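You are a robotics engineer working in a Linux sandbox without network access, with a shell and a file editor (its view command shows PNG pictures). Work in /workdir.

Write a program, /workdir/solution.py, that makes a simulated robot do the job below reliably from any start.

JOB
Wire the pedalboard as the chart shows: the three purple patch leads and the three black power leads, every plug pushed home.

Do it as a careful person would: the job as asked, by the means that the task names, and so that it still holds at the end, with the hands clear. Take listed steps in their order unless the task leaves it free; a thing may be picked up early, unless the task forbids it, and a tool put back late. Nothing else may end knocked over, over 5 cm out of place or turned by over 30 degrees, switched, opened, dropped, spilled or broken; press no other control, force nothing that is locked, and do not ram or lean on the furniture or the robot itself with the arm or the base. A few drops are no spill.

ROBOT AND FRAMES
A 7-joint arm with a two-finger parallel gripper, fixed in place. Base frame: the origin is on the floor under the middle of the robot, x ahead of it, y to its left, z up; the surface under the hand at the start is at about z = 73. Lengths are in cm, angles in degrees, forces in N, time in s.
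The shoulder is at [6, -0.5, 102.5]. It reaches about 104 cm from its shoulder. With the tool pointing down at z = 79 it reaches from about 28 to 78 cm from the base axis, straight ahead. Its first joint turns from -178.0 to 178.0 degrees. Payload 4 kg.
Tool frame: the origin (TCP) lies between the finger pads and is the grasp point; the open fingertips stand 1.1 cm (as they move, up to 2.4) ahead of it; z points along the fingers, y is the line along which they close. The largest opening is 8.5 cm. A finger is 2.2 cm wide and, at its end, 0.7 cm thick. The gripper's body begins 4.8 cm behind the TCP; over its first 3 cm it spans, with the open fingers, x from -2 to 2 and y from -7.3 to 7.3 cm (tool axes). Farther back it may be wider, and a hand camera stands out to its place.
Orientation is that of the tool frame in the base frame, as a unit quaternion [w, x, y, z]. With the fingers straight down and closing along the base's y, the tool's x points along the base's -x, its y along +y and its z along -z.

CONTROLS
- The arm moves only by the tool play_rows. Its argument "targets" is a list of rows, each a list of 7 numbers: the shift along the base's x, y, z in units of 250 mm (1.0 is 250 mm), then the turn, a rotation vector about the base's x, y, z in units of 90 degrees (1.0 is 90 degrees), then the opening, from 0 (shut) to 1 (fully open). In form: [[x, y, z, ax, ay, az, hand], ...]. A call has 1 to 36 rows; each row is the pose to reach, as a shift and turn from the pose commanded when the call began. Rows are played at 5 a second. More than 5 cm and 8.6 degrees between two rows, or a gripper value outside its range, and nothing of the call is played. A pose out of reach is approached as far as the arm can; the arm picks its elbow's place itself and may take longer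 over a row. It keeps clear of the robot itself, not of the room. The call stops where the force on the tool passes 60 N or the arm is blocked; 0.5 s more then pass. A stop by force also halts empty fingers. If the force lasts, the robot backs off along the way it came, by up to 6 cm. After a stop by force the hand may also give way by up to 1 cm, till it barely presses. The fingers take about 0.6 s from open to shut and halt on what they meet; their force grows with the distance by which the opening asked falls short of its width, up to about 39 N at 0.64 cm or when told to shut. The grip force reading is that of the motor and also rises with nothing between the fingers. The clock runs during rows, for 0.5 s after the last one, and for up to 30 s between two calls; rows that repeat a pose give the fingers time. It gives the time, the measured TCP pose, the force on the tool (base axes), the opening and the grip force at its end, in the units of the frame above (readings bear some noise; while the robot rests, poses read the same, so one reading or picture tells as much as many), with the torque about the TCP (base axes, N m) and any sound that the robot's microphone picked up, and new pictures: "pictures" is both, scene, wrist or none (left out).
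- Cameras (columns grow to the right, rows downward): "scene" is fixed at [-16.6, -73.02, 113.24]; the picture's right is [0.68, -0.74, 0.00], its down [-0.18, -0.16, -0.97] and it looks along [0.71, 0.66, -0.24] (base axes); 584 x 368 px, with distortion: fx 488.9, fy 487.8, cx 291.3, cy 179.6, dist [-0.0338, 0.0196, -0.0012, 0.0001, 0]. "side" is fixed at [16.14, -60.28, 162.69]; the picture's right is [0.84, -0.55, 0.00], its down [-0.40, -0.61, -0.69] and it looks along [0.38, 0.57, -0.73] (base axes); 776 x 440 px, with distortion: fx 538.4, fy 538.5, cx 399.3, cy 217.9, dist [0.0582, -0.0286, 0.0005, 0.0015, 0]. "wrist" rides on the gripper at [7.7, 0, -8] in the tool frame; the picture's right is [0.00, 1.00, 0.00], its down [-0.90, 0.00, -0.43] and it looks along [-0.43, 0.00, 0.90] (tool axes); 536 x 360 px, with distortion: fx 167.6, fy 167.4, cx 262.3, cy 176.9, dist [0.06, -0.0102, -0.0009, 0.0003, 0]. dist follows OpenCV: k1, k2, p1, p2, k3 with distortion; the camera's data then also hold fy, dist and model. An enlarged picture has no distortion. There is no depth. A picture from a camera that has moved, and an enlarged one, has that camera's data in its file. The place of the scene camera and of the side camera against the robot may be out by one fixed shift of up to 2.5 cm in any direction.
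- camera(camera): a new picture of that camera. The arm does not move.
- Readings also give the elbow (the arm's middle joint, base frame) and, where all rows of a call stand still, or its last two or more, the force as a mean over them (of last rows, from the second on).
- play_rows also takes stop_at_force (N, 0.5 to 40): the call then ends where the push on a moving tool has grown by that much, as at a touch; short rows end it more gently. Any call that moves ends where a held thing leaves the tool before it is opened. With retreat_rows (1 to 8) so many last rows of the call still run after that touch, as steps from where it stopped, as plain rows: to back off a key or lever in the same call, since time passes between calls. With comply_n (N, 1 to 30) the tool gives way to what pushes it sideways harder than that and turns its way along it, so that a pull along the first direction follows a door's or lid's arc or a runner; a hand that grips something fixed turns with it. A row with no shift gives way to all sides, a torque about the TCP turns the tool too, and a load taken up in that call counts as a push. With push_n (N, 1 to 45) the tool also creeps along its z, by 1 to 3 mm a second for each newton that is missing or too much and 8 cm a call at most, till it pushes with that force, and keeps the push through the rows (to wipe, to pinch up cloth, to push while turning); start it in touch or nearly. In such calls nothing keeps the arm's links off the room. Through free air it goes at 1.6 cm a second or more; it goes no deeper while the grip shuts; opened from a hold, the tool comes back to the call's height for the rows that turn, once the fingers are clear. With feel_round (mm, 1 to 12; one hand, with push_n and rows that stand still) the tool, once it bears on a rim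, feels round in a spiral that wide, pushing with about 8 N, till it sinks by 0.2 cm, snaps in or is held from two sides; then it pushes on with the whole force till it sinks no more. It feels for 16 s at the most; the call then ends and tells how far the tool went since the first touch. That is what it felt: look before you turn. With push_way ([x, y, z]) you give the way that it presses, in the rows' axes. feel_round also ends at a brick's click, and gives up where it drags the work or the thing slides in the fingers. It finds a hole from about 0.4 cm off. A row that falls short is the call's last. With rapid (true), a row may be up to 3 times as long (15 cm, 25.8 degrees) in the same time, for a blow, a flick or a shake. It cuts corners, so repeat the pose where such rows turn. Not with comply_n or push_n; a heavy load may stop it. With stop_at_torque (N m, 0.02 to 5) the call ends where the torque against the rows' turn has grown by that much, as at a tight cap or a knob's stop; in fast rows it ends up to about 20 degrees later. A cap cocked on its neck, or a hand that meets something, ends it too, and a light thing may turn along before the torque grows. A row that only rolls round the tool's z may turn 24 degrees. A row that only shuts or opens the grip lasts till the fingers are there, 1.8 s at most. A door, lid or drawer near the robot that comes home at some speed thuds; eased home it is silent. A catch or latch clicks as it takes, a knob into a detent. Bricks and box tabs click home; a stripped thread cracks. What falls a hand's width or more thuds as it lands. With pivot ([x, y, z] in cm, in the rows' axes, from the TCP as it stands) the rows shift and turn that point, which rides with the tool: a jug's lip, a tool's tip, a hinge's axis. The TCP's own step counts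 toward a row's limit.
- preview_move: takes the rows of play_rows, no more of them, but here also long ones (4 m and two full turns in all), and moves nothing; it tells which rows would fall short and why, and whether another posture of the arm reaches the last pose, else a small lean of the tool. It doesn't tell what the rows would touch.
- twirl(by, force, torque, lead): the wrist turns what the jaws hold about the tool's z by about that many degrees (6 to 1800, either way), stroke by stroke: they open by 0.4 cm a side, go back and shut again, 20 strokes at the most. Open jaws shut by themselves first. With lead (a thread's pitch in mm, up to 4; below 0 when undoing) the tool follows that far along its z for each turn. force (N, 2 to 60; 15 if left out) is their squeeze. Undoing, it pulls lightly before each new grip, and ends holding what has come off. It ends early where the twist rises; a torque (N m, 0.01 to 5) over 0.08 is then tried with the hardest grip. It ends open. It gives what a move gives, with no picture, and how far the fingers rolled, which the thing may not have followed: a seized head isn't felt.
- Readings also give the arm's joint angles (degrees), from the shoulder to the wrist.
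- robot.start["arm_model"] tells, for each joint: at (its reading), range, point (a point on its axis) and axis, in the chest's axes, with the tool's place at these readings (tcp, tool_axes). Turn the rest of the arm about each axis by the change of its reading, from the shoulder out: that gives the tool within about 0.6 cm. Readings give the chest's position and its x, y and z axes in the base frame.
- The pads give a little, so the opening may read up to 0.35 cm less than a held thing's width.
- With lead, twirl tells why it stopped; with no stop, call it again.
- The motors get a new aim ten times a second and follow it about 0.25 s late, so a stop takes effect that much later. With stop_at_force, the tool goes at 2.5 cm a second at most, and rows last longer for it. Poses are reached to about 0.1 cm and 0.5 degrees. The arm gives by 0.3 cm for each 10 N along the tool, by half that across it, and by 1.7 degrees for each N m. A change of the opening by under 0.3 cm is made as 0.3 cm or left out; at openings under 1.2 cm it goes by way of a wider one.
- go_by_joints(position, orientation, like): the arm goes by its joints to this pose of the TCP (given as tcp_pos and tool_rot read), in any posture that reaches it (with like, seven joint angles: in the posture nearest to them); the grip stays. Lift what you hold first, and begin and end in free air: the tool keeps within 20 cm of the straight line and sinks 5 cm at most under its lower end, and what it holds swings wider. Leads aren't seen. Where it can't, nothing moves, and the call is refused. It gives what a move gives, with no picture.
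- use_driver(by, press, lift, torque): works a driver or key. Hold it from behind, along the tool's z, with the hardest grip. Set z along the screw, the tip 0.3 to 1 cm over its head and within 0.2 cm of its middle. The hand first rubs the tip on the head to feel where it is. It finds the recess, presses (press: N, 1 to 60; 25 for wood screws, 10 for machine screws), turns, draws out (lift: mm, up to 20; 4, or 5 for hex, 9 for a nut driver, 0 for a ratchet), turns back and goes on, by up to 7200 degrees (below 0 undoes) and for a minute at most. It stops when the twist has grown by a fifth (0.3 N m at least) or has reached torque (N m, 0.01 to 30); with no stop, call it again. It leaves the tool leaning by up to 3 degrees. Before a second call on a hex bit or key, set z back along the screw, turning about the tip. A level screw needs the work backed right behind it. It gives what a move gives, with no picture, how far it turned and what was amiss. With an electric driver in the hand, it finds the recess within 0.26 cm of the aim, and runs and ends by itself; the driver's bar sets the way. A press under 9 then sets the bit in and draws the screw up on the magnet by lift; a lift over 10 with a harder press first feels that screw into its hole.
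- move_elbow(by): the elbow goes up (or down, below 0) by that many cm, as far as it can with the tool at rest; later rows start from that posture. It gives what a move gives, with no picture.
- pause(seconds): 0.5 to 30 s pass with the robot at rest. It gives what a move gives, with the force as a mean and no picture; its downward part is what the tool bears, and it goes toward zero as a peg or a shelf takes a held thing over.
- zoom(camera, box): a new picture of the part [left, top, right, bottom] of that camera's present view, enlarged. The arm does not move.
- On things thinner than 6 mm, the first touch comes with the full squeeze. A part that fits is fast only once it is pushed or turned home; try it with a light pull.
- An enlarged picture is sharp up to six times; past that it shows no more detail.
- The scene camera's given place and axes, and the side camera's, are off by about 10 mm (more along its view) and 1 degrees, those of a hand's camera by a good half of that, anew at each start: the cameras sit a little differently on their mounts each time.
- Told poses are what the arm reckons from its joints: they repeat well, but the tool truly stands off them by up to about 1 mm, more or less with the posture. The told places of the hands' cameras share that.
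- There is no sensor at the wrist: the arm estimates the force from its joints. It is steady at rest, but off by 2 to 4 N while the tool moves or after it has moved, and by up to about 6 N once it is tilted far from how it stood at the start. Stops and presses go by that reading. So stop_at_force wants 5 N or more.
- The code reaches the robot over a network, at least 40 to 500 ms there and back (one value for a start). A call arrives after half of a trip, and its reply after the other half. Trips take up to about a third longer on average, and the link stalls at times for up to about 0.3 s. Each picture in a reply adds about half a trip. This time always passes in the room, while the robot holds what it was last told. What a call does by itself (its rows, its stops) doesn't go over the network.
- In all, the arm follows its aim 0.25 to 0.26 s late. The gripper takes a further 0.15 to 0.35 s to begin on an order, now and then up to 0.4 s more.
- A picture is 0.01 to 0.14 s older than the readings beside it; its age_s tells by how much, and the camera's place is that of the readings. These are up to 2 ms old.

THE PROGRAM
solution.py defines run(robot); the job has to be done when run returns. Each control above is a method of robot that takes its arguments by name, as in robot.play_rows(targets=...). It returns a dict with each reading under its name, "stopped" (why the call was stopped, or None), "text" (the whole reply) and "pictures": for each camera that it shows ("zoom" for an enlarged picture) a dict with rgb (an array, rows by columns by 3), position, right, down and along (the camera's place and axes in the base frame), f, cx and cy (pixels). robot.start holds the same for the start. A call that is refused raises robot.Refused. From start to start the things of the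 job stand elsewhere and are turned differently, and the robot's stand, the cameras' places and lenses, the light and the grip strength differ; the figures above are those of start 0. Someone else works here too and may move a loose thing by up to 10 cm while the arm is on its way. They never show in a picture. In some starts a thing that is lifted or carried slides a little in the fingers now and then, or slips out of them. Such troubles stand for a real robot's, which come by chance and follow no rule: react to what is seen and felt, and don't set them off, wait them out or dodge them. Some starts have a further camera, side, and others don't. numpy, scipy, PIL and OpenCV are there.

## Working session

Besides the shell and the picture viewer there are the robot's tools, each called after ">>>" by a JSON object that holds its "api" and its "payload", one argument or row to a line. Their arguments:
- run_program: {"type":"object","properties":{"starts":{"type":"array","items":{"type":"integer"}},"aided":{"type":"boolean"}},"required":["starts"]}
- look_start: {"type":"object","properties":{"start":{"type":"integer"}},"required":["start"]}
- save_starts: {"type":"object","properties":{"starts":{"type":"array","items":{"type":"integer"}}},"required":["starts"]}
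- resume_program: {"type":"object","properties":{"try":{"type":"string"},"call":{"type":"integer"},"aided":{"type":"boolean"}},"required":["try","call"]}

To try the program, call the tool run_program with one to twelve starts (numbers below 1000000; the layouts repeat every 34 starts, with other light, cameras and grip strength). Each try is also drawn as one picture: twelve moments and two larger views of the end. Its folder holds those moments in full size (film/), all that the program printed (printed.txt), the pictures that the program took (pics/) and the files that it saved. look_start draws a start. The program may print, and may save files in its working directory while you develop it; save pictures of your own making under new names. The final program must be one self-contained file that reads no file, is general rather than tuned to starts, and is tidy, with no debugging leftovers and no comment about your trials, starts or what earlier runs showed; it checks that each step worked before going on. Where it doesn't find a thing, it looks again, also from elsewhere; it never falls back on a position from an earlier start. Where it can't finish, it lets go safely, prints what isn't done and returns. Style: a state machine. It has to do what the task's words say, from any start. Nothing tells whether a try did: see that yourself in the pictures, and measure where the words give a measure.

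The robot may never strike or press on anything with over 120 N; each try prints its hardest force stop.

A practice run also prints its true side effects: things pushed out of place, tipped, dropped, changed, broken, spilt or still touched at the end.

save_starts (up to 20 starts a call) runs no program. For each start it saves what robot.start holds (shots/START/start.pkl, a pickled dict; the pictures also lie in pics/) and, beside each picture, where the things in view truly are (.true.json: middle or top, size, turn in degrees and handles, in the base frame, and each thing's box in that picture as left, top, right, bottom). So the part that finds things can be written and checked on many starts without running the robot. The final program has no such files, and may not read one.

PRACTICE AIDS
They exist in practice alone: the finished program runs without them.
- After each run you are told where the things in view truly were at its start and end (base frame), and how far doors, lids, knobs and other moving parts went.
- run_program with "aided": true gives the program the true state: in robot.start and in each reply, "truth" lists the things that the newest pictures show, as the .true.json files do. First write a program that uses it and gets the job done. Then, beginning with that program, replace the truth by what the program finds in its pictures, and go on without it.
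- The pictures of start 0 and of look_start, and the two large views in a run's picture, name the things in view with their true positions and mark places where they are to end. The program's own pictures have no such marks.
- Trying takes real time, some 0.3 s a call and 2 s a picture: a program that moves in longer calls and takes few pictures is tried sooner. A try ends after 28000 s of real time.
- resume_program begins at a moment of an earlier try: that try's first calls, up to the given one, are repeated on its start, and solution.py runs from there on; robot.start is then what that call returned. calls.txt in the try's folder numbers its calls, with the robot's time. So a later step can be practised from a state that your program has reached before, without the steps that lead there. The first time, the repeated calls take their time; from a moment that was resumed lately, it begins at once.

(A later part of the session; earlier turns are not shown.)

```bash
cd /workdir && cat src/a_head.py src/b_geo.py src/d_arm.py
```

```text
"""Wire the pedalboard: three purple patch leads and three black power leads.

The wrist camera finds the pedal row, its sockets and the loose plugs.  Each lead is lifted by
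one plug till it hangs free and is laid down so that its other plug comes to lie on bare board;
then one plug after the other is pushed into its socket until it snaps home.

Lengths are in cm, angles in degrees, forces in N.  "Row" coordinates (u, v, h) start on the bare
board under the middle socket of the power supply: u points into the pedals, v to the left, h up.
"""
import contextlib
import copy
import dataclasses
import functools
import itertools
import math
from dataclasses import dataclass

import cv2
import numpy as np
from scipy.optimize import least_squares
from scipy.spatial.transform import Rotation

# ---------------------------------------------------------------- the things of the job

SOCKETS = {
    "INPUT OUT": 18.87,
    "BOOST IN": 14.0, "BOOST 18V": 10.9, "BOOST OUT": 7.8,
    "POWER 9V": 3.1, "POWER 12V": 0.0, "POWER 18V": -3.1,
    "PHASER IN": -7.8, "PHASER 9V": -10.9, "PHASER OUT": -14.0,
    "REVERB IN": -18.4, "REVERB 12V": -21.5, "REVERB OUT": -24.6,
}
COLOURED_PEDALS = {"orange": 10.9, "green": -10.9, "blue": -21.5}
PEDAL_WIDTH, PEDAL_DEPTH, PEDAL_TOP = 9.3, 12.0, 6.7
SOCKET_HEIGHT = 4.42
BOARD_THICKNESS = 1.2
TABLE_HEIGHT = 72.9
BOARD_CORNERS = (-19.4, -45.0), (13.6, 40.3)
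TABLE_CORNERS = (-21.0, -62.0), (48.0, 58.0)
PEDAL_CORNERS = (-0.6, -26.8), (12.6, 21.8)
KNOB_CORNERS = (5.0, -26.0, 0.0), (11.8, 15.4, 8.7)
CHART_WIDTH, CHART_HEIGHT, CHART_SLOPE = 42.0, 30.0, 0.4

# ---------------------------------------------------------------- geometry

UP = np.array([0.0, 0.0, 1.0])


def turn(axis, degrees):
    return Rotation.from_euler(axis, degrees, degrees=True).as_matrix()


def heading(yaw):
    return np.array([math.cos(math.radians(yaw)), math.sin(math.radians(yaw)), 0.0])


def bearing(vector):
    return math.degrees(math.atan2(vector[1], vector[0]))


def wrap(degrees):
    return (degrees + 180.0) % 360.0 - 180.0


def unit(vector):
    return vector / np.linalg.norm(vector, axis=-1, keepdims=True)


def ramp(values, zero, one):
    return np.clip((values - zero) / (one - zero), 0.0, 1.0)


def pose_of(position, yaw, lean=0.0, roll=0.0):
    """A pose of the hand: the camera looks toward yaw, lean swings the fingertips that way, roll to the left."""
    return np.array([*position, yaw, lean, roll], float)


def hand_axes(pose):
    """The hand's own axes: ahead (away from the camera), left, and up from the fingertips."""
    return Rotation.from_euler("ZYX", [pose[3], -pose[4], pose[5]], degrees=True).as_matrix()


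def from_hand(pose, points):
    return np.asarray(points, float) @ hand_axes(pose).T + pose[:3]


def box_distance(points, low, high):
    return np.maximum(np.subtract(low, points), np.subtract(points, high)).max(-1)


@dataclass
class Frame:
    """A level frame: its origin and the direction of its first axis."""
    origin: np.ndarray
    yaw: float

    def world(self, points):
        return np.asarray(points, float) @ turn("z", self.yaw).T + self.origin

    def local(self, points):
        return (np.asarray(points, float) - self.origin) @ turn("z", self.yaw)


# ---------------------------------------------------------------- pictures

class View:
    """One picture with its camera, corrected by fix (shift and turn in the camera's own axes)."""

    def __init__(self, picture, fix=np.zeros(6)):
        self.rgb = picture["rgb"]
        told = np.array([picture["right"], picture["down"], picture["along"]], float)
        self.position = np.asarray(picture["position"], float) + fix[:3] @ told
        self.axes = Rotation.from_rotvec(fix[3:], degrees=True).as_matrix().T @ told
        self.focal = np.array([picture["f"], picture.get("fy", picture["f"])], float)
        self.centre = np.array([picture["cx"], picture["cy"]], float)
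        self.dist = np.asarray(picture.get("dist", np.zeros(5)), float)

    def in_hand(self, pose):
        """The same view in the axes of a hand at that pose."""
        view = copy.copy(self)
        view.position, view.axes = (self.position - pose[:3]) @ hand_axes(pose), self.axes @ hand_axes(pose)
        return view

    def project(self, points):
        """Pixels of points; far outside the picture for those that the lens cannot see."""
        local = (np.asarray(points, float) - self.position) @ self.axes.T
        flat = local[..., :2] / np.maximum(local[..., 2:], 1e-3)
        x, y = flat[..., 0], flat[..., 1]
        square = x * x + y * y
        if self.dist.any():
            k1, k2, p1, p2, k3 = self.dist
            gain = 1 + square * (k1 + square * (k2 + square * k3))
            flat = np.stack([x * gain + 2 * p1 * x * y + p2 * (square + 2 * x * x),
                             y * gain + p1 * (square + 2 * y * y) + 2 * p2 * x * y], -1)
        return np.where(square[..., None] < 4.5, flat * self.focal + self.centre, -1e4)

    def holds(self, points):
        return box_distance(self.project(points), (0, 0), self.rgb.shape[1::-1]).max() < 0

    def sample(self, image, points):
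        """Values of image at a two-dimensional array of points; zero outside the picture."""
        pixels = self.project(points).astype(np.float32)
        return cv2.remap(image, pixels[..., 0], pixels[..., 1], cv2.INTER_LINEAR)


def grid(first, second, third):
    """Points of a plane: two of the arguments are ranges, the other is a number."""
    return np.stack(np.meshgrid(first, second, third, indexing="ij"), -1).squeeze()


def pedal_colours(rgb):
    hue, saturation, value = cv2.split(cv2.cvtColor(rgb.astype(np.float32) / 255, cv2.COLOR_RGB2HSV))
    lit = ramp(value, 0.1, 0.2)
    bands = {"orange": (26, 20, 0.55), "green": (130, 45, 0.3), "blue": (214, 22, 0.4)}
    return {name: lit * ramp(np.abs(hue - middle), spread, 0.7 * spread) * ramp(saturation, least, least + 0.12)
            for name, (middle, spread, least) in bands.items()}


def peaks(score, least, spacing):
    """Local maxima of score above least, best first, as (row, column) with fractions."""
    tops = (score >= cv2.dilate(score, np.ones((spacing, spacing)))) & (score > least)
    tops[[0, -1]] = tops[:, [0, -1]] = False
    found = []
    for i, j in sorted(zip(*np.nonzero(tops)), key=lambda at: -score[at]):
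        shift = [0.5 * (a - b) / (a + b - 2 * score[i, j] - 1e-9)
                 for a, b in ((score[i - 1, j], score[i + 1, j]), (score[i, j - 1], score[i, j + 1]))]
        if all(max(abs(i - a), abs(j - b)) > spacing / 2 for a, b in found):
            found.append((i + shift[0], j + shift[1]))
    return found


def climb(score, start, steps, shrinks=6):
    """The best place near start, by ever smaller steps along the rows of steps."""
    pattern = np.array(list(itertools.product((0, -1, 1), repeat=len(steps)))) @ np.asarray(steps, float)
    for _ in range(60):
        scores = score(start + pattern)
        best = int(np.argmax(scores))
        start = start + pattern[best]
        if best == 0:
            pattern, shrinks = pattern * 0.55, shrinks - 1
            if shrinks == 0:
                break
    return start, float(scores[best])


# ---------------------------------------------------------------- finding the pedal row

def row_score(view, colours, poses, board_z):
    """How well the coloured pedal tops match the picture at each pose (x, y, yaw): 1 is perfect."""
    half, depth = PEDAL_WIDTH / 2, PEDAL_DEPTH
    inside = grid(np.linspace(0.5, depth - 0.5, 8), np.linspace(0.5 - half, half - 0.5, 7), PEDAL_TOP).reshape(-1, 3)
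    around = [(u, v, PEDAL_TOP) for u in np.linspace(1, depth - 1, 6) for v in (-half - 0.7, half + 0.7)]
    around += [(depth + 0.7, v, PEDAL_TOP) for v in np.linspace(1 - half, half - 1, 5)]
    ahead = [(u, v, h) for u, h in ((-0.7, PEDAL_TOP), (-0.7, 1.5)) for v in np.linspace(1 - half, half - 1, 5)]
    model = np.vstack([inside, around, ahead])
    cos, sin = np.cos(np.radians(poses[:, 2:])), np.sin(np.radians(poses[:, 2:]))
    scores = []
    for name, middle in COLOURED_PEDALS.items():
        u, v = model[:, 0], model[:, 1] + middle
        points = np.stack(np.broadcast_arrays(poses[:, :1] + u * cos - v * sin, poses[:, 1:2] + u * sin + v * cos,
                                              board_z + model[:, 2]), -1)
        values = view.sample(colours[name], points)
        spill = np.hstack([values[:, len(inside):-10], np.minimum(values[:, -10:-5], values[:, -5:])])
        scores.append(values[:, :len(inside)].mean(1) - 0.6 * spill.mean(1))
    return np.mean(scores, 0)


def find_row(view, board_z):
    """The frame of the pedal row by the colours of the pedals' tops, and how well they match."""
    colours = {name: cv2.GaussianBlur(mask, (0, 0), 1.0) for name, mask in pedal_colours(view.rgb).items()}
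    plane = grid(np.arange(0.0, 100.0), np.arange(-70.0, 90.0), board_z + PEDAL_TOP)
    green = cv2.blur(view.sample(colours["green"], plane), (9, 9))
    best, best_score = None, 0.0
    for i, j in peaks(green, 0.25, 9)[:4]:
        middle = plane[round(i), round(j)]
        poses = np.array([[*(middle - turn("z", yaw) @ [PEDAL_DEPTH / 2, COLOURED_PEDALS["green"], 0])[:2], yaw]
                          for yaw in np.arange(-90.0, 91.0, 4.0)])
        pose = poses[np.argmax(row_score(view, colours, poses, board_z))]
        for step in (1.0, 0.5, 0.25, 0.12):
            steps = np.arange(-2, 3) * step
            poses = pose + grid(steps, steps, steps * 2).reshape(-1, 3)
            scores = row_score(view, colours, poses, board_z)
            pose = poses[np.argmax(scores)]
        if scores.max() > best_score:
            best, best_score = Frame(np.array([pose[0], pose[1], board_z]), pose[2]), float(scores.max())
    return best, best_score


def roundness(image, scale):
    """For each pixel, the share of the contrast around it that lies in rings centred on it."""
    image = np.sqrt(image.astype(np.float32) + 4)
    reach = int(0.6 * scale) + 1
    radius = np.hypot(*np.mgrid[-reach:reach + 1, -reach:reach + 1]).astype(np.float32) / scale
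    rings = [np.clip(1 - np.abs(radius - r) / 0.05, 0, 1) * (radius <= 0.6) for r in np.arange(0, 0.61, 0.05)]
    disc = sum(rings)

    def mean(values, kernel):
        return cv2.filter2D(values, -1, (kernel / kernel.sum()).astype(np.float32))

    level = mean(image, disc)
    total = (mean(image * image, disc) - level ** 2).sum(2)
    in_rings = sum((mean(image, ring) - level) ** 2 * (ring.sum() / disc.sum()) for ring in rings).sum(2)
    return in_rings / (total + 0.15)


def spot_sockets(view, row, left, right, slack):
    """Round openings on the pedals' faces between v = left and right, in row coordinates."""
    scale = 30
    heights = SOCKET_HEIGHT + np.arange(-slack - 0.7, slack + 0.7, 1 / scale)
    sides = np.arange(right - slack - 0.7, left + slack + 0.7, 1 / scale)
    face = view.sample(view.rgb, row.world(grid(0.0, sides, heights)))
    spots = [np.array([0.0, sides[0] + i / scale, heights[0] + j / scale])
             for i, j in peaks(roundness(face, scale), 0.62, scale)]
    return [s for s in spots if abs(s[2] - SOCKET_HEIGHT) < slack and right - slack < s[1] < left + slack]


def survey_sockets(pictures, row, fix):
    """Fit the row's place, each socket's place along it and the camera's seat on its mount."""
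    nominal = np.array(list(SOCKETS.values()))
    sides, sightings = nominal, []
    for slack in (1.3, 0.5):
        sightings = []
        for picture in pictures:
            view, seen = View(picture, fix), {}
            for spot in spot_sockets(view, row, sides.max(), sides.min(), slack):
                index = int(np.argmin(np.abs(sides - spot[1])))
                if abs(sides[index] - spot[1]) < slack:
                    seen.setdefault(index, row.world(spot))
            if seen:
                sightings.append((picture, list(seen), view.project(list(seen.values()))))
        if sum(len(indices) for _, indices, _ in sightings) < 12:
            return None

        def unpack(x):
            return x[:6], Frame(np.array([x[6], x[7], row.origin[2]]), x[8]), nominal + x[9:]

        def misfit(x):
            new_fix, new_row, new_sides = unpack(x)
            points = new_row.world([(0.0, v, SOCKET_HEIGHT) for v in new_sides])
            errors = []
            for picture, indices, pixels in sightings:
                view = View(picture, new_fix)
                distance = np.linalg.norm(points[indices] - view.position, axis=1, keepdims=True)
                errors.append(((view.project(points[indices]) - pixels) * distance / view.focal).ravel() / 0.04)
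            return np.concatenate([new_fix / 0.5, x[9:] / 0.15, *errors])

        fit = least_squares(misfit, np.r_[fix, row.origin[:2], row.yaw, sides - nominal], loss="soft_l1")
        fix, row, sides = unpack(fit.x)
    error = 0.04 * float(np.median(np.abs(fit.fun[6 + len(nominal):])))
    return fix, row, dict(zip(SOCKETS, sides)), error, sum(len(indices) for _, indices, _ in sightings)



def find_chart(view, row):
    """The frame at the middle of the chart's foot, by its white edges against the table."""
    white = cv2.GaussianBlur(view.rgb.min(2).astype(np.float32), (0, 0), 1.5)
    half = CHART_WIDTH / 2
    inside, outside = (np.array([(CHART_SLOPE * h, b, h) for h, b in
                                 [(gap, b) for b in np.linspace(2 - half, half - 2, 10)]
                                 + [(h, side * (half - gap)) for h in np.linspace(1, 9, 5) for side in (-1, 1)]])
                       for gap in (0.8, -0.8))

    def score(poses):
        turns = Rotation.from_euler("z", poses[:, 2:], degrees=True).as_matrix().transpose(0, 2, 1)
        feet = np.c_[poses[:, :2], np.full(len(poses), -BOARD_THICKNESS)][:, None]
        bright, dim = (view.sample(white, row.world(points @ turns + feet)) for points in (inside, outside))
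        return (np.clip(bright / (dim + 1) - 1, -0.25, 0.25) * (dim > 0)).mean(1) / 0.25

    poses = grid(np.arange(15.0, 36.0), np.arange(-22.0, 18.0), np.arange(-21.0, 22.0, 3.0)).reshape(-1, 3)
    pose, quality = climb(score, poses[np.argmax(score(poses))], np.diag([0.5, 0.5, 1.5]), 2)
    return Frame(row.world([*pose[:2], -BOARD_THICKNESS]), row.yaw + pose[2]) if quality > 0.5 else None


# ---------------------------------------------------------------- the arm

FULL_OPENING = 8.5
FINGERTIP = 2.4
CAMERA_SEAT = np.array([-7.7, 0.0, 8.0])
CAMERA_TILT = 25.5
TOOL_IN_HAND = np.diag([-1.0, 1.0, -1.0])


def fingertips(opening):
    return np.array([(x, side * (opening / 2 + y), -FINGERTIP) for x in (-1.1, 1.1) for y in (0, 0.7) for side in (-1, 1)])


def hand_outline(opening):
    """Points on the outside of fingers, body, wrist and camera, in the hand's axes."""
    fingers = [(x * depth, side * (opening / 2 + width), z) for x in (-1, 0, 1) for side in (-1, 1)
               for z, depth, width in ((-1.0, 1.1, 1.3), (1.4, 1.3, 1.8), (3.0, 1.8, 2.6), (4.8, 2.0, 3.1))]
    body = [4.5 * heading(angle) + z * UP for angle in range(0, 360, 45) for z in (8, 13, 19, 26)]
    camera = CAMERA_SEAT + grid([-2.5, 2.5], [-2.5, 2.5], [-1.2, 4.0]).reshape(-1, 3)
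    return np.vstack([fingertips(opening), fingers, body, camera])


class Arm:
    """Moves the hand through poses and keeps track of the pose last commanded."""

    def __init__(self, robot):
        self.robot = robot
        self.opening = FULL_OPENING
        self.aim = np.zeros(6)
        self.sounds = ""
        self.note(robot.start)
        self.aim = self.pose
        model = robot.start["arm_model"]
        joints = np.array(model["point"])
        self.shoulder = np.array(robot.start["chest position"]) + [*joints[0, :2], joints[1, 2]]
        self.upper_arm, self.forearm, self.hand_length = np.linalg.norm(
            np.diff([joints[1], joints[3], joints[5], model["tcp"]], axis=0), axis=1)

    def note(self, reply):
        axes = Rotation.from_quat(np.roll(reply["tool_rot"], -1)).as_matrix() @ TOOL_IN_HAND
        yaw, pitch, roll = Rotation.from_matrix(axes).as_euler("ZYX", degrees=True)
        self.pose = pose_of(reply["tcp_pos"], self.aim[3] + wrap(yaw - self.aim[3]), -pitch, roll)
        self.force = np.array(reply.get("mean force", reply["force"]), float)
        self.joints = reply["joint angles"]
        self.width = reply["grip_width"]
        self.sounds += f" {reply.get('heard') or ''}"

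    def azimuth(self, point):
        return bearing(point[:3] - self.shoulder)

    def unwound(self, yaw, point):
        """That yaw, counted the way the last joint gets there."""
        return self.azimuth(point) + wrap(yaw - self.azimuth(point))

    def reaches(self, pose, spare=0.0):
        down = -hand_axes(pose)[:, 2]
        wrist = pose[:3] - down * self.hand_length - self.shoulder
        distance, span = np.linalg.norm(wrist), self.upper_arm + self.forearm
        if not 0.345 * span < distance < 0.98 * span - spare or not -140 < pose[3] - bearing(wrist) < 168:
            return False
        rise = math.asin(wrist[2] / distance) - math.acos(
            (distance ** 2 + self.forearm ** 2 - self.upper_arm ** 2) / (2 * distance * self.forearm))
        bend = math.degrees(math.acos(down @ (math.cos(rise) * heading(bearing(wrist)) + math.sin(rise) * UP)))
        unbent = math.atan2(down[2], down @ heading(bearing(wrist))) > rise - math.radians(3)
        return bend < 112 - 2 * spare and not unbent

    def within_reach(self, pose):
        """The pose, tilted toward the shoulder as far as is needed to reach it."""
        outward = heading(self.azimuth(pose) - pose[3])
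        for tilt in range(60):
            tilted = pose + np.r_[0, 0, 0, 0, tilt * outward[:2]]
            if self.reaches(tilted, spare=3.0):
                return tilted
        return pose

    def play(self, poses, **options):
        """Play one row for each pose; True if the arm got through all of them."""
        for first in range(0, len(poses), 36):
            part, start = poses[first:first + 36], hand_axes(self.aim)
            turns = Rotation.from_matrix([hand_axes(p) @ start.T for p in part]).as_rotvec(degrees=True)
            rows = [[*map(float, (p[:3] - self.aim[:3]) / 25), *map(float, t / 90), self.opening / FULL_OPENING]
                    for p, t in zip(part, turns)]
            reply = self.robot.play_rows(targets=rows, **options)
            self.aim = part[-1].copy()
            self.note(reply)
            error = np.abs(self.pose - self.aim)
            if reply["stopped"] or "out of reach" in reply["text"] and (error[:3].max() > 0.3 or error[3:].max() > 2):
                self.aim = self.pose
                return False
        return True

    def move(self, *stops, step=4.0, **options):
        """Go through the stops in straight lines, step cm a row at most, starting and ending gently."""
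        stops = np.array([self.aim, *stops])
        changes = np.diff(stops, axis=0)
        marks = np.r_[0, np.cumsum(1e-6 + np.maximum(np.linalg.norm(changes[:, :3], axis=1) / step,
                                                     np.abs(changes[:, 3:]).sum(1) / 7.0))]
        ease = min(4, math.ceil(marks[-1]))
        speeds = np.convolve(np.ones(math.ceil(marks[-1])), np.ones(ease))
        times = np.cumsum(speeds) / speeds.sum() * marks[-1]
        poses = np.array([np.interp(times, marks, values) for values in stops.T]).T
        done = self.play([*poses, poses[-1]], **options)
        self.aim = self.pose
        return done

    def settle(self):
        self.note(self.robot.pause(seconds=0.5))
        self.aim = self.pose

    def shifted(self, shift):
        return self.aim + np.r_[shift, 0.0, 0.0, 0.0]

    def set_opening(self, opening):
        self.opening = opening
        self.play([self.aim] * 4)

    def take_posture(self, pose):
        """Go to pose with the wrist turned over, where its last joint has room both ways."""
        side = self.azimuth(pose)
        like = [side - 15, 15, -20, 85, -165, -80, pose[3] - side - 15]
        quaternion = np.roll(Rotation.from_matrix(hand_axes(pose) @ TOOL_IN_HAND).as_quat(), 1)
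        try:
            reply = self.robot.go_by_joints(position=pose[:3].tolist(), orientation=quaternion.tolist(),
                                            like=[float(angle) for angle in like])
        except self.robot.Refused:
            return False
        self.aim = pose
        self.note(reply)
        self.aim = self.pose
        return self.joints[5] < 0

    def raise_elbow(self):
        if abs(self.joints[2]) > 35:
            with contextlib.suppress(self.robot.Refused):
                self.note(self.robot.move_elbow(by=10))

    def picture(self, box=None):
        if box is None:
            return self.robot.camera(camera="wrist")["pictures"]["wrist"]
        return self.robot.zoom(camera="wrist", box=[int(round(x)) for x in box])["pictures"]["zoom"]
```

```bash
cd /workdir && cat src/c_plug.py src/e_bench.py src/z_dev.py
```

```text
# ---------------------------------------------------------------- finding plugs

@dataclass(frozen=True)
class Kind:
    """A kind of plug; places along it are measured from its tip."""
    colour: str
    outline: tuple
    shaft: float
    ring: float | None
    grip: float
    depth: float
    cable: float

    @property
    def radius(self):
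        return self.outline[0][1]

    @property
    def length(self):
        return self.outline[3][0]


JACK = Kind("purple", ((3.55, 0.7), (6.1, 0.7), (6.4, 0.4), (7.31, 0.3), (7.32, 0.21)),
            shaft=0.31, ring=None, grip=4.9, depth=3.0, cable=28.0)
POWER = Kind("black", ((0.95, 0.6), (3.55, 0.6), (3.8, 0.34), (4.72, 0.25), (4.73, 0.175)),
             shaft=0.25, ring=1.26, grip=2.7, depth=0.95, cable=34.0)


@dataclass(eq=False)
class Plug:
    """A plug as seen: the point of its axis where it is gripped, and where its tip points."""
    kind: Kind
    point: np.ndarray
    yaw: float
    pitch: float = 0.0
    score: float = 0.0

    @property
    def axis(self):
        return turn("z", self.yaw) @ turn("y", -self.pitch)[:, 0]

    def at(self, place):
        return self.point + self.axis * (self.kind.grip - place)


def near(plug, others, distance):
    """Whether one of the others is of the same kind and lies within that distance of plug."""
    return any(other.kind is plug.kind and np.linalg.norm(other.point - plug.point) < distance for other in others)


def plug_colours(view, distance, blur=0.06):
    """How purple, black, yellow and grey each pixel is against its surroundings, blurred by so many cm."""
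    scale = view.focal[0] / distance
    rgb = cv2.GaussianBlur(view.rgb.astype(np.float32), (0, 0), max(0.7, 0.03 * scale))
    red, green, blue = cv2.split(rgb)
    value = rgb.max(2)
    total = rgb.sum(2) + 0.15 * np.percentile(value[::4, ::4], 75)

    def square(side):
        return np.ones((2 * round(side * scale / 2) + 1,) * 2, np.uint8)

    purple = ((red + blue) / 2 - green) / total * ramp(np.minimum(blue - green, red - 0.6 * green) / total, 0.0, 0.05)
    ground = cv2.morphologyEx(value, cv2.MORPH_CLOSE, square(2.4))
    maps = {"purple": ramp(purple / np.clip(cv2.dilate(purple, square(0.6)), 0.11, 0.17), 0.3, 0.7),
            "black": ramp(value / (ground + 1), 0.62, 0.32),
            "yellow": ramp((green - blue) / total, 0.095, 0.18) * ramp(green / (red + 1), 0.55, 0.68),
            "grey": ramp((value - rgb.min(2)) / total, 0.1, 0.05)}
    return {name: cv2.GaussianBlur(image.astype(np.float32), (0, 0), max(0.6, blur * scale)) for name, image in maps.items()}


@functools.cache
def plug_model(kind, part):
    """For each colour, test points (place, sideways, toward the camera, weight) on the front, rear or whole plug."""
    places, radii = np.array(kind.outline).T
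    edge = 0.12

    def over(stations, radius=None):
        points = []
        for place in stations:
            r = radius or np.interp(place, places, radii)
            points += [(place, t, math.sqrt(r * r - t * t)) for t in (0.75 * (edge - r), 0.0, 0.75 * (r - edge))]
        return points

    def beside(stations, gap=edge, radius=None):
        return [(place, side * ((radius or np.interp(place, places, radii)) + gap), 0.0)
                for place in stations for side in (-1, 1)]

    own, end = kind.colour, kind.length
    if kind.ring is None:
        first, shaft = places[0] + edge, np.linspace(0.4, 2.6, 5)
        front = [(own, 1.0, over([first])), (own, -1.0, over([places[0] - edge], radii[0]))]
        extra = [("grey", 0.15, over(shaft, kind.shaft)), ("grey", -0.15, beside(shaft, radius=kind.shaft))]
    else:
        first, extra = kind.ring + 0.3, []
        front = [("yellow", 1.0, over([kind.ring])), ("yellow", -1.0, over([kind.ring - 0.3, first]))]
    step = (radii[3] - radii[4]) / 2
    body, relief = np.linspace(first, places[1] - edge, 6), np.linspace(places[2] + edge, end - edge, 4)
    rear = [(own, 1.0, beside(end - np.array([0.1, 0.2, 0.3]), -step)),
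            (own, -1.0, beside(end + np.array([0.15, 0.25, 0.35]), step)),
            (own, 0.5, beside(relief[1:], -step)), (own, -0.5, beside(relief[1:], step))]
    whole = [(own, 0.55, over(body) + beside(body, -edge)), (own, -0.55, beside(body)),
             (own, 0.2, over(relief)), (own, -0.25, beside(relief)), (own, -0.1, beside([end + edge, end + 0.4])),
             (own, -0.1, beside([places[2] + edge], -edge, radii[0])),
             (own, -0.3, beside(places[0] - np.array([0.6, 1.0, 1.4]), -edge, radii[0])),
             *((colour, 0.3 * weight, points) for colour, weight, points in front), *extra]
    model = {}
    for colour, weight, points in {"front": front, "rear": rear, "whole": whole}[part]:
        model.setdefault(colour, []).extend((*point, weight / len(points)) for point in points)
    return {colour: np.array(points) for colour, points in model.items()}


def plug_score(kind, sights, poses, part="whole"):
    """How well a plug at each pose (x, y, z, yaw, pitch) matches the sights: about 1 is perfect."""
    yaw, pitch = np.radians(poses[:, 3]), np.radians(poses[:, 4])
    axis = np.stack([np.cos(yaw) * np.cos(pitch), np.sin(yaw) * np.cos(pitch), np.sin(pitch)], -1)
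    score = np.zeros(len(poses))
    for view, colours in sights:
        sideways = unit(np.cross(axis, view.position - poses[:, :3]))
        axes = np.stack([-axis, sideways, np.cross(sideways, axis)], 1)
        for colour, model in plug_model(kind, part).items():
            points = poses[:, None, :3] + (model[:, :3] - [kind.grip, 0, 0]) @ axes
            score += view.sample(colours[colour], points) @ model[:, 3]
    return score / len(sights)


def fit_plug(plug, sights, free=False):
    """Refine a plug's pose: lying level at its height, or with height and pitch free as well."""
    steps = np.diag([0.15, 0.15, 0.2, 4.0, 4.0])[[0, 1, 2, 3, 4] if free else [0, 1, 3]]
    pose, score = climb(lambda poses: plug_score(plug.kind, sights, poses),
                        np.r_[plug.point, plug.yaw, plug.pitch], steps)
    return Plug(plug.kind, pose[:3], wrap(pose[3]), pose[4], score)


def shows(plug, sight):
    """Whether all of the plug lies in the picture and matches well enough; a black one must show its yellow ring."""
    view, colours = sight
    if not view.holds([plug.at(0), plug.at(plug.kind.length)]):
        return False
    if plug.kind.ring is not None:
        ring = plug.at(plug.kind.ring) + plug.kind.radius * UP
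        along = view.sample(colours["yellow"], ring + np.linspace(-0.3, 0.3, 7)[None, :, None] * plug.axis)
        if along.max() < 0.15:
            return False
    return plug.score > 0.45


def find_plugs(kind, sight, middle, reach, floor):
    """Plugs within reach of middle, best first; floor gives the height of what bears them, NaN where none can lie."""
    view, colours = sight
    span = np.arange(-reach, reach, 0.15)
    plane = grid(middle[0] + span, middle[1] + span, 0.0)
    heights = floor(plane)
    plane[..., 2] = np.nan_to_num(heights, nan=TABLE_HEIGHT) + kind.radius
    image = view.sample(colours[kind.colour], plane)
    near = cv2.GaussianBlur(image, (0, 0), 2.5)
    blobs = (near - 0.6 * cv2.GaussianBlur(image, (0, 0), 7.0)) * (near > 0.62) * np.isfinite(heights)
    shifts = grid([-0.5, 0.0, 0.5], [-0.5, 0.0, 0.5], np.arange(0.0, 360.0, 12.0)).reshape(-1, 3)
    found = []
    for i, j in peaks(blobs, 0.25, 7)[:40]:
        poses = np.r_[plane[round(i), round(j)], 0.0, 0.0] + shifts @ np.eye(5)[[0, 1, 3]]
        scores = plug_score(kind, [sight], poses)
        for pose in poses[np.argsort(-scores)[:4]] if scores.max() > 0.2 else []:
            found.append(fit_plug(Plug(kind, pose[:3], pose[3]), [sight]))
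    plugs = []
    for plug in sorted(found, key=lambda plug: -plug.score):
        if shows(plug, sight) and all(np.linalg.norm(plug.point - other.point) > 1.2 for other in plugs):
            plugs.append(plug)
    return plugs


def marks_in_hand(held, sight):
    """For the held plug's front band and its rear end: how far ahead and to the left it appears, and how clearly."""
    known = np.r_[held.point, held.yaw, held.pitch]

    def mark(part, aheads, lefts):
        shifts = grid(aheads, lefts, 0.0).reshape(-1, 3)
        scores = plug_score(held.kind, [sight], known + np.c_[shifts, np.zeros((len(shifts), 2))], part)
        near_best = np.maximum(scores - scores.max() + 0.03, 0.0)
        return *np.average(shifts[:, :2], 0, near_best), scores.max()

    front = mark("front", np.arange(-1.5, 1.5, 0.02), [0.0])
    return np.array([front, mark("rear", front[0] + np.arange(-0.8, 0.8, 0.02), np.arange(-0.3, 0.31, 0.02))])


def clear_marks(marks):
    return marks[:, 2] > (0.3, 0.6)


def slipped(held, marks):
    """The held plug, moved in the jaws by the least slide and tilt that explain its marks; None without marks."""
    kind, clear = held.kind, clear_marks(marks)
    if not clear.any():
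        return None
    spots = [held.at(kind.ring or kind.outline[0][0]) + kind.radius * UP, held.at(kind.length)]
    effects = []
    for spot in spots:
        (ahead, _, up), (arm_ahead, _, arm_up) = spot - CAMERA_SEAT, spot - held.point
        effects.append([1.0, -ahead / up, math.radians(-ahead / up * arm_ahead - arm_up)])
    effects, seen = np.array(effects)[clear], marks[clear, 0]
    if clear.all() and abs(seen[1] - seen[0]) > 0.11 or np.abs(seen).max() > 0.3:
        spread = np.diag([0.3, 0.2, 4.0]) ** 2
        change = spread @ effects.T @ np.linalg.solve(effects @ spread @ effects.T + 0.04 ** 2 * np.eye(len(seen)), seen)
    else:
        change = [seen.mean(), 0.0, 0.0]
    sideways = marks[1, 1] if clear[1] else 0.0
    return Plug(kind, held.point + [change[0], sideways, change[1]], held.yaw, held.pitch + change[2])


# ---------------------------------------------------------------- the bench

class Bench:
    """The board with its pedals, the chart, the plugs already home, and where leads lie about."""

    def __init__(self, row):
        self.row = row
        self.sides = dict(SOCKETS)
        self.chart = Frame(row.world([19.0, -4.0, -BOARD_THICKNESS]), row.yaw)
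        self.plugged = {}
        (front, right), (back, left) = BOARD_CORNERS
        self.cells = grid(np.arange(front, back, 0.25), np.arange(right, left, 0.25), 0.3)
        self.clutter = np.zeros(self.cells.shape[:2], bool)

    def socket(self, name):
        return self.row.world([0.0, self.sides[name], SOCKET_HEIGHT])

    def seated(self, kind, name):
        """A plug as it stands when it is home in that socket."""
        return Plug(kind, self.socket(name) + heading(self.row.yaw) * (kind.depth - kind.grip), self.row.yaw)

    def on_board(self, points):
        return box_distance(self.row.local(points)[..., :2], *BOARD_CORNERS) < 0

    def floor(self, points):
        """The height of board or table under points; NaN under the pedals and the chart, and off the table."""
        local = self.row.local(points)[..., :2]
        heights = self.row.origin[2] - BOARD_THICKNESS * ~self.on_board(points)
        chart = box_distance(self.chart.local(points)[..., :2], (0, -CHART_WIDTH / 2), (25, CHART_WIDTH / 2))
        taken = (box_distance(local, *PEDAL_CORNERS) < 0) | (chart < -1) | (box_distance(local, *TABLE_CORNERS) > 0)
        return np.where(taken, np.nan, heights)

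    def clearance(self, points, plugs=True):
        """How far the nearest of the points stays from pedals, knobs, chart and the plugs in their sockets."""
        local, chart = self.row.local(points), self.chart.local(points)
        chart[..., 0] -= CHART_SLOPE * chart[..., 2]
        half = CHART_WIDTH / 2
        distances = [box_distance(local, (*PEDAL_CORNERS[0], -2), (*PEDAL_CORNERS[1], PEDAL_TOP)),
                     box_distance(local, *KNOB_CORNERS),
                     box_distance(chart, (0, -half, 0), (14, half, CHART_HEIGHT)) - 1.0]
        for name, kind in self.plugged.items() if plugs else ():
            low, high = ((0, self.sides[name], SOCKET_HEIGHT) + sign * np.array([0, 0.7, 0.7]) for sign in (-1, 1))
            distances.append(box_distance(local, low - [kind.length - kind.depth, 0, 0], high))
        return float(np.min(distances))

    def in_sight(self, point, view):
        """Whether neither pedals nor chart stand between the camera and point."""
        return self.clearance(np.linspace(point + 0.5 * UP, view.position, 60), plugs=False) > 0

    def note_clutter(self, sight):
        view, colours = sight
        points = self.row.world(self.cells)
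        seen = view.sample(np.ones(view.rgb.shape[:2], np.float32), points) > 0.99
        self.clutter[seen] = view.sample(np.maximum(colours["purple"], colours["black"]), points)[seen] > 0.5

    def room(self, points):
        """How far each of the points is from any lead seen on the board, from the pedals and from the board's edge."""
        bare = ~self.clutter & (box_distance(self.cells[..., :2], *PEDAL_CORNERS) > 0)
        distance = cv2.distanceTransform(np.pad(bare, 1).astype(np.uint8), cv2.DIST_L2, 3) * 0.25
        index = np.round((self.row.local(points) - self.cells[0, 0])[..., :2] / 0.25).astype(int) + 1
        index = np.clip(index, 0, np.array(distance.shape) - 1)
        return distance[index[..., 0], index[..., 1]]


# ---------------------------------------------------------------- planning a grasp

@dataclass
class Grasp:
    """How to take a plug; a true grasp holds it square in the jaws, fit to be pushed home."""
    pose: np.ndarray
    opening: float
    held: Plug
    true: bool

    @property
    def hover(self):
        return np.r_[from_hand(self.pose, [0.0, 0.0, 7.0]), self.pose[3:]]


def grasp_styles():
    """Ways to set the jaws on a plug as (skew, lean, roll, shift along it, spare opening), the plainest first."""
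    styles = itertools.product([flip + skew for flip in (0, 180) for skew in (0, 20, -20, 35, -35, 48, -48)],
                               (0, 10, -10, 18, -18, 25, -25, 32, -32), (0, 7, -7), (0.0, -1.0, 1.0), (1.7, 0.9))
    return sorted(styles, key=lambda s: abs(wrap(2 * s[0])) / 50 + (abs(s[0]) > 90) * 0.7 + abs(s[1]) / 20
                  + abs(s[2]) / 8 + abs(s[3]) * 0.9 + (s[4] < 1) * 0.3)


def set_jaws(plug, style, arm, bench):
    """The grasp of that style, or None where the arm cannot reach it or the hand would not fit."""
    skew, lean, roll, shift, spare = style
    kind, slant = plug.kind, math.radians(abs(wrap(2 * skew)) / 2)
    facing = 1 if abs(skew) < 90 else -1
    opening = 2 * kind.radius / math.cos(slant) + 2.2 * math.tan(slant) + spare
    point = plug.at(kind.grip + shift)
    pose = pose_of(point, arm.unwound(plug.yaw + skew, point), facing * plug.pitch + lean, roll)
    low_corner = np.array([np.clip(-lean / 45, -0.55, 0.55), 0.0, 0.0])
    pose[:3] = from_hand(pose, -low_corner)
    tips = from_hand(pose, fingertips(opening))
    floor = bench.floor(tips)
    if np.isnan(floor).any():
        return None
    rise = max(FINGERTIP - 0.7, (floor + 0.04 - tips[:, 2]).max() / hand_axes(pose)[2, 2])
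    pose[:3] = from_hand(pose, [0.0, 0.0, rise])
    pads = from_hand(pose, grid([-1.1, 1.1], [-kind.radius, kind.radius], -FINGERTIP))
    held = Plug(kind, low_corner + [facing * shift, 0.0, -rise], 90.0 - 90.0 * facing, -facing * lean)
    grasp = Grasp(pose, opening, held, not any(style[:4]) and rise < FINGERTIP - 0.35 and -20 < plug.pitch < 20)
    if pads[..., 2].min(0).max() > point[2] - 0.25 or not arm.reaches(pose) or not arm.reaches(grasp.hover):
        return None
    outline = hand_outline(opening)
    swept = np.vstack([from_hand(pose, outline + height * UP) for height in (0.0, 1.5, 3.0, 5.0, 7.0)])
    return grasp if bench.clearance(swept) > 0.25 else None


def in_the_way(plug, grasp, sights):
    """The share of the ground that the fingers cross in which other leads lie."""
    sideways = np.linspace(0.0, grasp.opening / 2 + 0.85, 12)
    points = from_hand(grasp.pose, grid(np.linspace(-1.25, 1.25, 11), np.r_[-sideways, sideways], 0.3 - FINGERTIP))
    beside = np.abs((points - plug.point) @ heading(plug.yaw + 90)) > plug.kind.radius + 0.25
    covered = [view.sample(np.maximum(colours["purple"], colours["black"]), points) > 0.6 for view, colours in sights]
    return float(np.all(covered, 0)[beside].mean())


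def plan_grasp(plug, sights, arm, bench, skip=0):
    """The plainest grasp with bare ground under the fingers, else the least hindered; skip passes over so many."""
    options = []
    for style in grasp_styles():
        grasp = set_jaws(plug, style, arm, bench)
        if grasp is not None:
            options.append((max(in_the_way(plug, grasp, sights), 0.02), len(options), grasp))
            if sum(share <= 0.02 for share, _, _ in options) > skip or len(options) > 150:
                break
    return sorted(options)[min(skip, len(options) - 1)][2] if options else None


def plan_rest(held, arm, bench, root):
    """Where to lay the held plug on bare board: the hand's pose and the plug as it will lie; root is its tether."""
    kind, facing = held.kind, 1 if held.yaw == 0 else -1
    places = grid(np.arange(-17.0, 10.0), np.arange(-41.0, 38.0), np.arange(-135.0, 136.0, 15.0)).reshape(-1, 3)
    spots = bench.row.world(np.c_[places[:, :2], np.full(len(places), kind.radius)])
    yaws = arm.aim[3] + places[:, 2]
    footprint = np.array([(0, 1.2, 0), (0, -1.2, 0), *((x, 0, 0) for x in kind.grip - np.linspace(0, kind.length + 1, 6))])
    turns = Rotation.from_euler("z", yaws[:, None] + held.yaw, degrees=True).as_matrix()
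    room = bench.room(spots[:, None] + footprint @ turns.transpose(0, 2, 1)).min(1)
    cost = np.linalg.norm(spots - arm.pose[:3], axis=1) + np.abs(places[:, 2]) / 10 - 25 * np.minimum(room, 2.0)
    if root is not None:
        cost += 200 * (np.linalg.norm(spots - root, axis=1) > kind.cable - 7)
    for index in np.argsort(cost):
        lying = Plug(kind, spots[index], yaws[index] + held.yaw)
        pose = pose_of(lying.point, yaws[index], -facing * held.pitch)
        pose[:3] -= from_hand(pose, held.point) - lying.point
        pose[2] += max(0.0, bench.row.origin[2] + 0.05 - from_hand(pose, fingertips(2.8))[:, 2].min())
        again = pose_of(lying.point + 9 * UP, arm.unwound(lying.yaw, lying.point))
        if arm.reaches(pose, 1.0) and arm.reaches(again, 3.0) and abs(again[3] - arm.azimuth(again)) < 110:
            outline = hand_outline(3.0)
            if bench.clearance(np.vstack([from_hand(pose, outline), from_hand(again, outline - 7 * UP)])) > 1.0:
                break
    return pose, lying




# DEV recorder
import pickle as _pk, builtins as _bi, traceback as _tb
_LIMIT=1300; _LOG=[]; _TXT=[]
def print(*a):
    _TXT.append('[%d %.0fs] '%(len(_LOG),next((r['time_s'] for _,_,r in _LOG[::-1] if isinstance(r,dict) and 'time_s' in r),0))+' '.join(str(x) for x in a))
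say=print
class _Rec:
    def __init__(s,r): s._r=r; s.start=r.start; s.Refused=r.Refused; _LOG.append(('start',{},r.start))
    def __getattr__(s,n):
        def call(**k):
            try: rep=getattr(s._r,n)(**k)
            except s.Refused as e:
                _LOG.append((n,k,str(e))); print('REFUSED',n,e); raise
            _LOG.append((n,k,rep))
            if rep.get('time_s',0)>_LIMIT: raise RuntimeError('dev time limit')
            if n=='play_rows' and (rep['stopped'] and 'as much as was asked' not in rep['stopped'] or 'out of reach' in rep['text']):
                print('!!',rep['stopped'],[l for l in rep['text'].split('\n') if 'out of reach' in l],rep['joint angles'])
            if rep.get('heard') and rep['heard']!='snap': print('heard',rep['heard'])
            return rep
        return call
def run(robot):
    r=_Rec(robot); job=None
    try:
        job=Job(r); job.run()
    except Exception: print(_tb.format_exc())
    finally:
        if job is not None and job.bench is not None:
            _pk.dump(dict(origin=job.row.origin,yaw=job.row.yaw,fix=job.fix,sides=job.bench.sides,chart=(job.bench.chart.origin,job.bench.chart.yaw)),open('state.pkl','wb'))
        for _,_,rep in _LOG:
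            if isinstance(rep,dict):
                for p in rep.get('pictures',{}).values(): p['jpg']=cv2.imencode('.jpg',p.pop('rgb')[:,:,::-1],[cv2.IMWRITE_JPEG_QUALITY,97,cv2.IMWRITE_JPEG_SAMPLING_FACTOR,cv2.IMWRITE_JPEG_SAMPLING_FACTOR_444])[1]
        _pk.dump(_LOG,open('log.pkl','wb')); open('notes.txt','w').write('\n'.join(_TXT)+'\n'); _bi.print(_TXT[-1][-300:])
```

```bash
cd /workdir && sed -n 1,290p src/f_job.py
```

```text
# ---------------------------------------------------------------- the job

@dataclass
class Link:
    """One line of the chart: the socket that is plugged first, and the other."""
    kind: Kind
    first: str
    second: str
    tries: int = 0


def chart_links():
    """The links in an order that leaves bare board beside each first socket for the lead's other plug."""
    return [Link(JACK, "PHASER IN", "BOOST OUT"), Link(POWER, "POWER 9V", "PHASER 9V"),
            Link(POWER, "POWER 12V", "REVERB 12V"), Link(JACK, "PHASER OUT", "REVERB IN"),
            Link(POWER, "POWER 18V", "BOOST 18V"), Link(JACK, "BOOST IN", "INPUT OUT")]


WIDE_BOX = (97, 0, 427, 220)
CARRY_HEIGHT = 11.5
SIGHTING_GAP = 1.5
MOST_TRIES = 14
MOST_INSPECTIONS = 4


class Job:
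    """The state machine: each state is a method that returns the next one."""

    def __init__(self, robot):
        self.arm = Arm(robot)
        self.fix = np.zeros(6)
        self.first_pose = self.arm.pose
        self.bench = None
        self.links = chart_links()
        self.link = None
        self.loose = []
        self.unused = []
        self.duds = []
        self.expected = None
        self.plug = None
        self.grasp = None
        self.held = None
        self.failed_grasps = 0
        self.mark_gaps = {JACK: [], POWER: []}
        self.inspections = 0
        self.refusals = 0

    def run(self):
        state = self.find_board
        while state is not None:
            try:
                state = state()
            except self.arm.robot.Refused:
                self.refusals += 1
                state = self.recover if self.refusals < 8 else None
        plugged = self.bench.plugged if self.bench is not None else {}
        missing = [name for link in self.links for name in (link.first, link.second) if name not in plugged]
        print(f"Not plugged: {', '.join(missing)}." if missing else "All six leads are plugged in.")

    # ---- the link in hand

    @property
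    def row(self):
        return self.bench.row

    def open_ends(self, link):
        return [name for name in (link.first, link.second) if name not in self.bench.plugged]

    def root(self, link):
        """Where the cable of a lead with one plug home leaves that plug; else None."""
        home = [name for name in (link.first, link.second) if name in self.bench.plugged]
        return self.bench.seated(link.kind, home[0]).at(link.kind.length) if len(home) == 1 else None

    @property
    def anchored(self):
        return self.root(self.link) is not None

    @property
    def socket(self):
        return self.open_ends(self.link)[0]

    @property
    def side(self):
        return math.copysign(1.0, SOCKETS[self.link.second] - SOCKETS[self.link.first])

    # ---- moving and looking

    def over(self, u, v, h, yaw=0.0, lean=0.0):
        return pose_of(self.row.world([u, v, h]), self.row.yaw + yaw, lean)

    def raised(self, pose, height):
        return self.arm.within_reach(np.r_[pose[:2], max(pose[2], self.row.origin[2] + height), pose[3:]])

    def travel(self, pose):
        """Go to pose through free air, over whatever stands between."""
        outline = hand_outline(max(self.arm.opening, self.arm.width))
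        for height in (0, 14, 22, 30, 38):
            stops = [self.raised(self.arm.aim, height), self.raised(pose, height), pose] if height else [pose]
            way = np.vstack([np.linspace(a, b, 12) for a, b in zip([self.arm.aim, *stops], stops)])[2:-2]
            if min(self.bench.clearance(from_hand(step, outline)) for step in way) > 1.0:
                break
        if self.arm.move(*stops):
            return True
        self.arm.move(self.raised(self.arm.aim, 22))
        return self.arm.take_posture(self.raised(pose, 22)) and self.arm.move(pose)

    def box_around(self, *points):
        """The part of the wrist camera's view that spans these points, given in the hand's axes."""
        lens = View(self.arm.robot.start["pictures"]["wrist"], self.fix).in_hand(self.first_pose)
        pixels = lens.project(points)
        half = min(np.ptp(pixels[:, 1]) / 2, 85.0) * np.array([1.5, 1.0])
        middle = np.clip(pixels.mean(0), half, lens.rgb.shape[1::-1] - half)
        return *(middle - half), *(middle + half)

    def sight(self, box, distance):
        """An enlarged picture, cut off above the fingers, with its colours."""
        view = View(self.arm.picture(box), self.fix)
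        fingers = view.project(from_hand(self.arm.pose, [-1.3, 0.0, -FINGERTIP]))
        view.rgb = view.rgb[:max(int(fingers[1]), 100)]
        return view, plug_colours(view, distance)

    def look(self, point, distance, aside=np.zeros(3), breadth=None):
        """A sight of point from that distance and so far aside: a wide one, or one that spans breadth."""
        arm = self.arm
        outline = hand_outline(max(arm.opening, arm.width))
        stances = [(self.row.yaw, 0), *((arm.azimuth(point), lean) for lean in range(0, 55, 6))]
        for farther, (yaw, lean) in itertools.product((0, 5, 10), stances):
            pose = pose_of(point + aside, yaw, lean)
            pose[:3] = from_hand(pose, np.array([-0.1, 0.0, 1.0]) * (distance + farther) - CAMERA_SEAT)
            if arm.reaches(pose, spare=1.5) and self.bench.clearance(from_hand(pose, outline)) > 2.0:
                self.travel(pose)
                break
        local = (point - arm.pose[:3]) @ hand_axes(arm.pose)
        box = WIDE_BOX if breadth is None else self.box_around(local - [breadth / 2, 0, 0], local + [breadth / 2, 0, 0])
        return self.sight(box, np.linalg.norm(local - CAMERA_SEAT))

    def search(self, point, distance=28.0):
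        """Look around point and bring the list of loose plugs up to date."""
        sight = self.look(point, distance)
        self.bench.note_clutter(sight)
        view = sight[0]
        found = [plug for kind in (JACK, POWER) for plug in find_plugs(kind, sight, point, 30.0, self.bench.floor)
                 if self.bench.in_sight(plug.point, view) and (plug.score > 0.65 or not near(plug, self.duds, 1.5))]

        def in_plain_view(plug):
            return (np.linalg.norm(plug.point - point) < 0.7 * distance and self.bench.in_sight(plug.point, view)
                    and view.holds([plug.at(-0.5), plug.at(plug.kind.length + 0.5)]))

        def in_socket(plug):
            return any(np.linalg.norm(view.project(plug.point) - view.project(self.bench.seated(kind, name).point))
                       < 1.6 * view.focal[0] / distance for name, kind in self.bench.plugged.items())

        kept = [old for old in self.loose if not in_plain_view(old) and not near(old, found, 2.0)]
        self.loose = kept + [plug for plug in found if not in_socket(plug)]

    def search_everywhere(self):
        for u, v in ((-9, -24), (10, -34), (23, -32), (-9, -2), (-9, 22), (10, 30), (24, 28)):
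            self.search(self.row.world([u, v, 0.0]))

    def in_hand(self):
        """A picture through the jaws, and the marks of the held plug in it."""
        self.arm.settle()
        view = View(self.arm.picture(self.box_around((-4.2, 0.0, -1.7), (9.0, 0.0, -1.7))), self.fix)
        return view, marks_in_hand(self.held, (view.in_hand(self.arm.pose), plug_colours(view, 12.0, 0.03)))

    def held_square(self):
        """Whether the plug just gripped lies in the jaws as planned; notes how its marks appear when it does."""
        marks = self.in_hand()[1]
        gap = marks[1, 0] - marks[0, 0]
        say("   gripped %.2f d%.2f y%.2f (%.1f %.1f)" % (marks[0, 0], gap, marks[1, 1], *marks[:, 2]), self.arm.width)
        if clear_marks(marks).all() and abs(gap) < 0.25 and self.plug.pitch == 0:
            self.mark_gaps[self.held.kind].append(gap)
        return np.abs(marks[clear_marks(marks), 0]).min(initial=1.0) < 0.5

    def gripping(self):
        return abs(self.arm.width - (2 * self.link.kind.radius - 0.1)) < 0.22

    # ---- getting to know the bench

    def find_board(self):
        arm = self.arm
        arm.move(pose_of([*arm.aim[:2], max(arm.aim[2], 116.0)], arm.aim[3]))
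        for x, y, yaw in ((45, 16, 20), (45, -10, 0), (30, 35, 45), (55, 10, 10), (35, 10, 20)):
            if arm.take_posture(arm.within_reach(pose_of([x, y, 116.0], yaw))):
                row, score = find_row(View(arm.picture()), TABLE_HEIGHT + BOARD_THICKNESS)
                if score > 0.5:
                    self.bench = Bench(row)
                    return self.feel_board
        return self.finish

    def feel_board(self):
        """Touch the bare board with the shut fingers to learn its height."""
        self.arm.opening = 0.0
        self.travel(self.arm.within_reach(self.over(4, -4, 30)))
        row, score = find_row(View(self.arm.picture()), self.row.origin[2])
        if score > 0.5:
            self.bench = Bench(row)
        self.bench.note_clutter(self.look(self.row.world([-8.0, -3.0, 0.0]), 28.0))
        spots = self.row.world([(u, v, 0.0) for u in (-6, -9) for v in (-3, 2, -9, 8)])
        spot = spots[np.argmax(np.minimum(self.bench.room(spots), 3.5))]
        self.arm.move(pose_of(spot + 9 * UP, self.row.yaw), pose_of(spot + (FINGERTIP + 1.5) * UP, self.row.yaw))
        if not self.arm.move(self.arm.shifted(-3.0 * UP), step=0.25, stop_at_force=7):
            self.row.origin[2] = self.arm.pose[2] - FINGERTIP - 0.05
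        self.arm.move(self.arm.shifted(6 * UP))
        return self.survey_row

    def survey_row(self):
        """Sight the sockets from several sides; this also tells how the camera sits on the hand."""
        self.arm.opening = FULL_OPENING
        for back in (0.0, 2.0):
            pictures = []
            for u, v, h, yaw in ((-6, 13, 9, 0), (-4, 3, 9, -40), (-10, -3, 14, 0), (-4, -9, 9, 40), (-6, -19, 9, 0)):
                self.arm.move(self.over(u - back, v, h + back, yaw))
                pictures.append(self.arm.picture((112, 130, 412, 330)))
            survey = survey_sockets(pictures, self.row, self.fix)
            if survey is not None:
                self.fix, self.bench.row, self.bench.sides = survey[:3]
                say("row", np.round(self.row.origin, 2), round(self.row.yaw, 1), np.round(survey[3:], 3))
                return self.survey_leads
        return self.finish

    def sight_chart(self):
        self.travel(self.arm.within_reach(self.over(2, -4, 30, lean=30)))
        self.bench.chart = find_chart(View(self.arm.picture(WIDE_BOX), self.fix), self.row) or self.bench.chart

    def survey_leads(self):
        self.arm.opening = 3.0
        self.sight_chart()
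        self.search_everywhere()
        say("chart", np.round(self.row.local(self.bench.chart.origin)), "plugs", *["%s%d,%d" % (p.kind.colour[0], *np.round(self.row.local(p.point)[:2])) for p in self.loose])
        return self.choose_link

    # ---- choosing and taking a plug

    def choose_link(self):
        waiting = [link for link in self.links if self.open_ends(link) and link.tries < MOST_TRIES]
        if not waiting:
            return self.inspect
        self.link, self.expected, self.failed_grasps = waiting[0], None, 0
        return self.choose_plug

    def partner(self, plug):
        """The other plug of a lead that still lies folded."""
        return next((other for other in self.loose if other is not plug and near(plug, [other], 5.5)
                     and abs(wrap(other.yaw - plug.yaw)) < 20), None)

    def tethered(self, plug, link):
        """Whether plug may be the loose end of that link's lead, when its other end is plugged in."""
        root = self.root(link)
        return (link.kind is plug.kind and root is not None and not near(plug, self.unused, 1.5)
                and np.linalg.norm(plug.at(link.kind.length) - root) < link.kind.cable + 2.0)

    def best_plug(self):
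        plugs = [plug for plug in self.loose if plug.kind is self.link.kind]
        if self.anchored:
            plugs = [plug for plug in plugs if self.tethered(plug, self.link)]
        else:
            plugs = [plug for plug in plugs
                     if self.partner(plug) or not any(self.tethered(plug, link) for link in self.links)]

        def cost(plug):
            partner, doubt = self.partner(plug), 40 * max(0.0, 0.65 - plug.score)
            if self.expected is not None:
                return doubt + np.linalg.norm(plug.point - self.expected) + 30 * (self.anchored and partner is not None)
            wrong_hand = partner is not None and self.side * (partner.point - plug.point) @ heading(plug.yaw + 90) < 0
            return (doubt + np.linalg.norm(plug.point - self.row.world([-12.0, 0.0, 0.0])) + 6 * wrong_hand
                    + 25 * (not self.bench.on_board(plug.point)))

        return min(plugs, key=cost, default=None)

    def choose_plug(self):
        """Pick the plug for the next socket, from a fresh look at where it should be."""
        self.link.tries += 1
        if self.link.tries > MOST_TRIES:
            return self.choose_link
        self.arm.raise_elbow()
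        known = self.best_plug()
        spot = self.expected if self.expected is not None else known and known.point
        if spot is not None:
            if self.row.local(spot)[0] > PEDAL_DEPTH:
                self.sight_chart()
            self.search(spot)
        if self.best_plug() is None:
            self.search_everywhere()
        self.plug = self.best_plug()
        return self.choose_plug if self.plug is None else self.measure_plug

    def measure_plug(self):
        """Fix the plug in space from both its sides, and plan the grasp."""
        across = 6.0 * heading(self.plug.yaw + 90)
```

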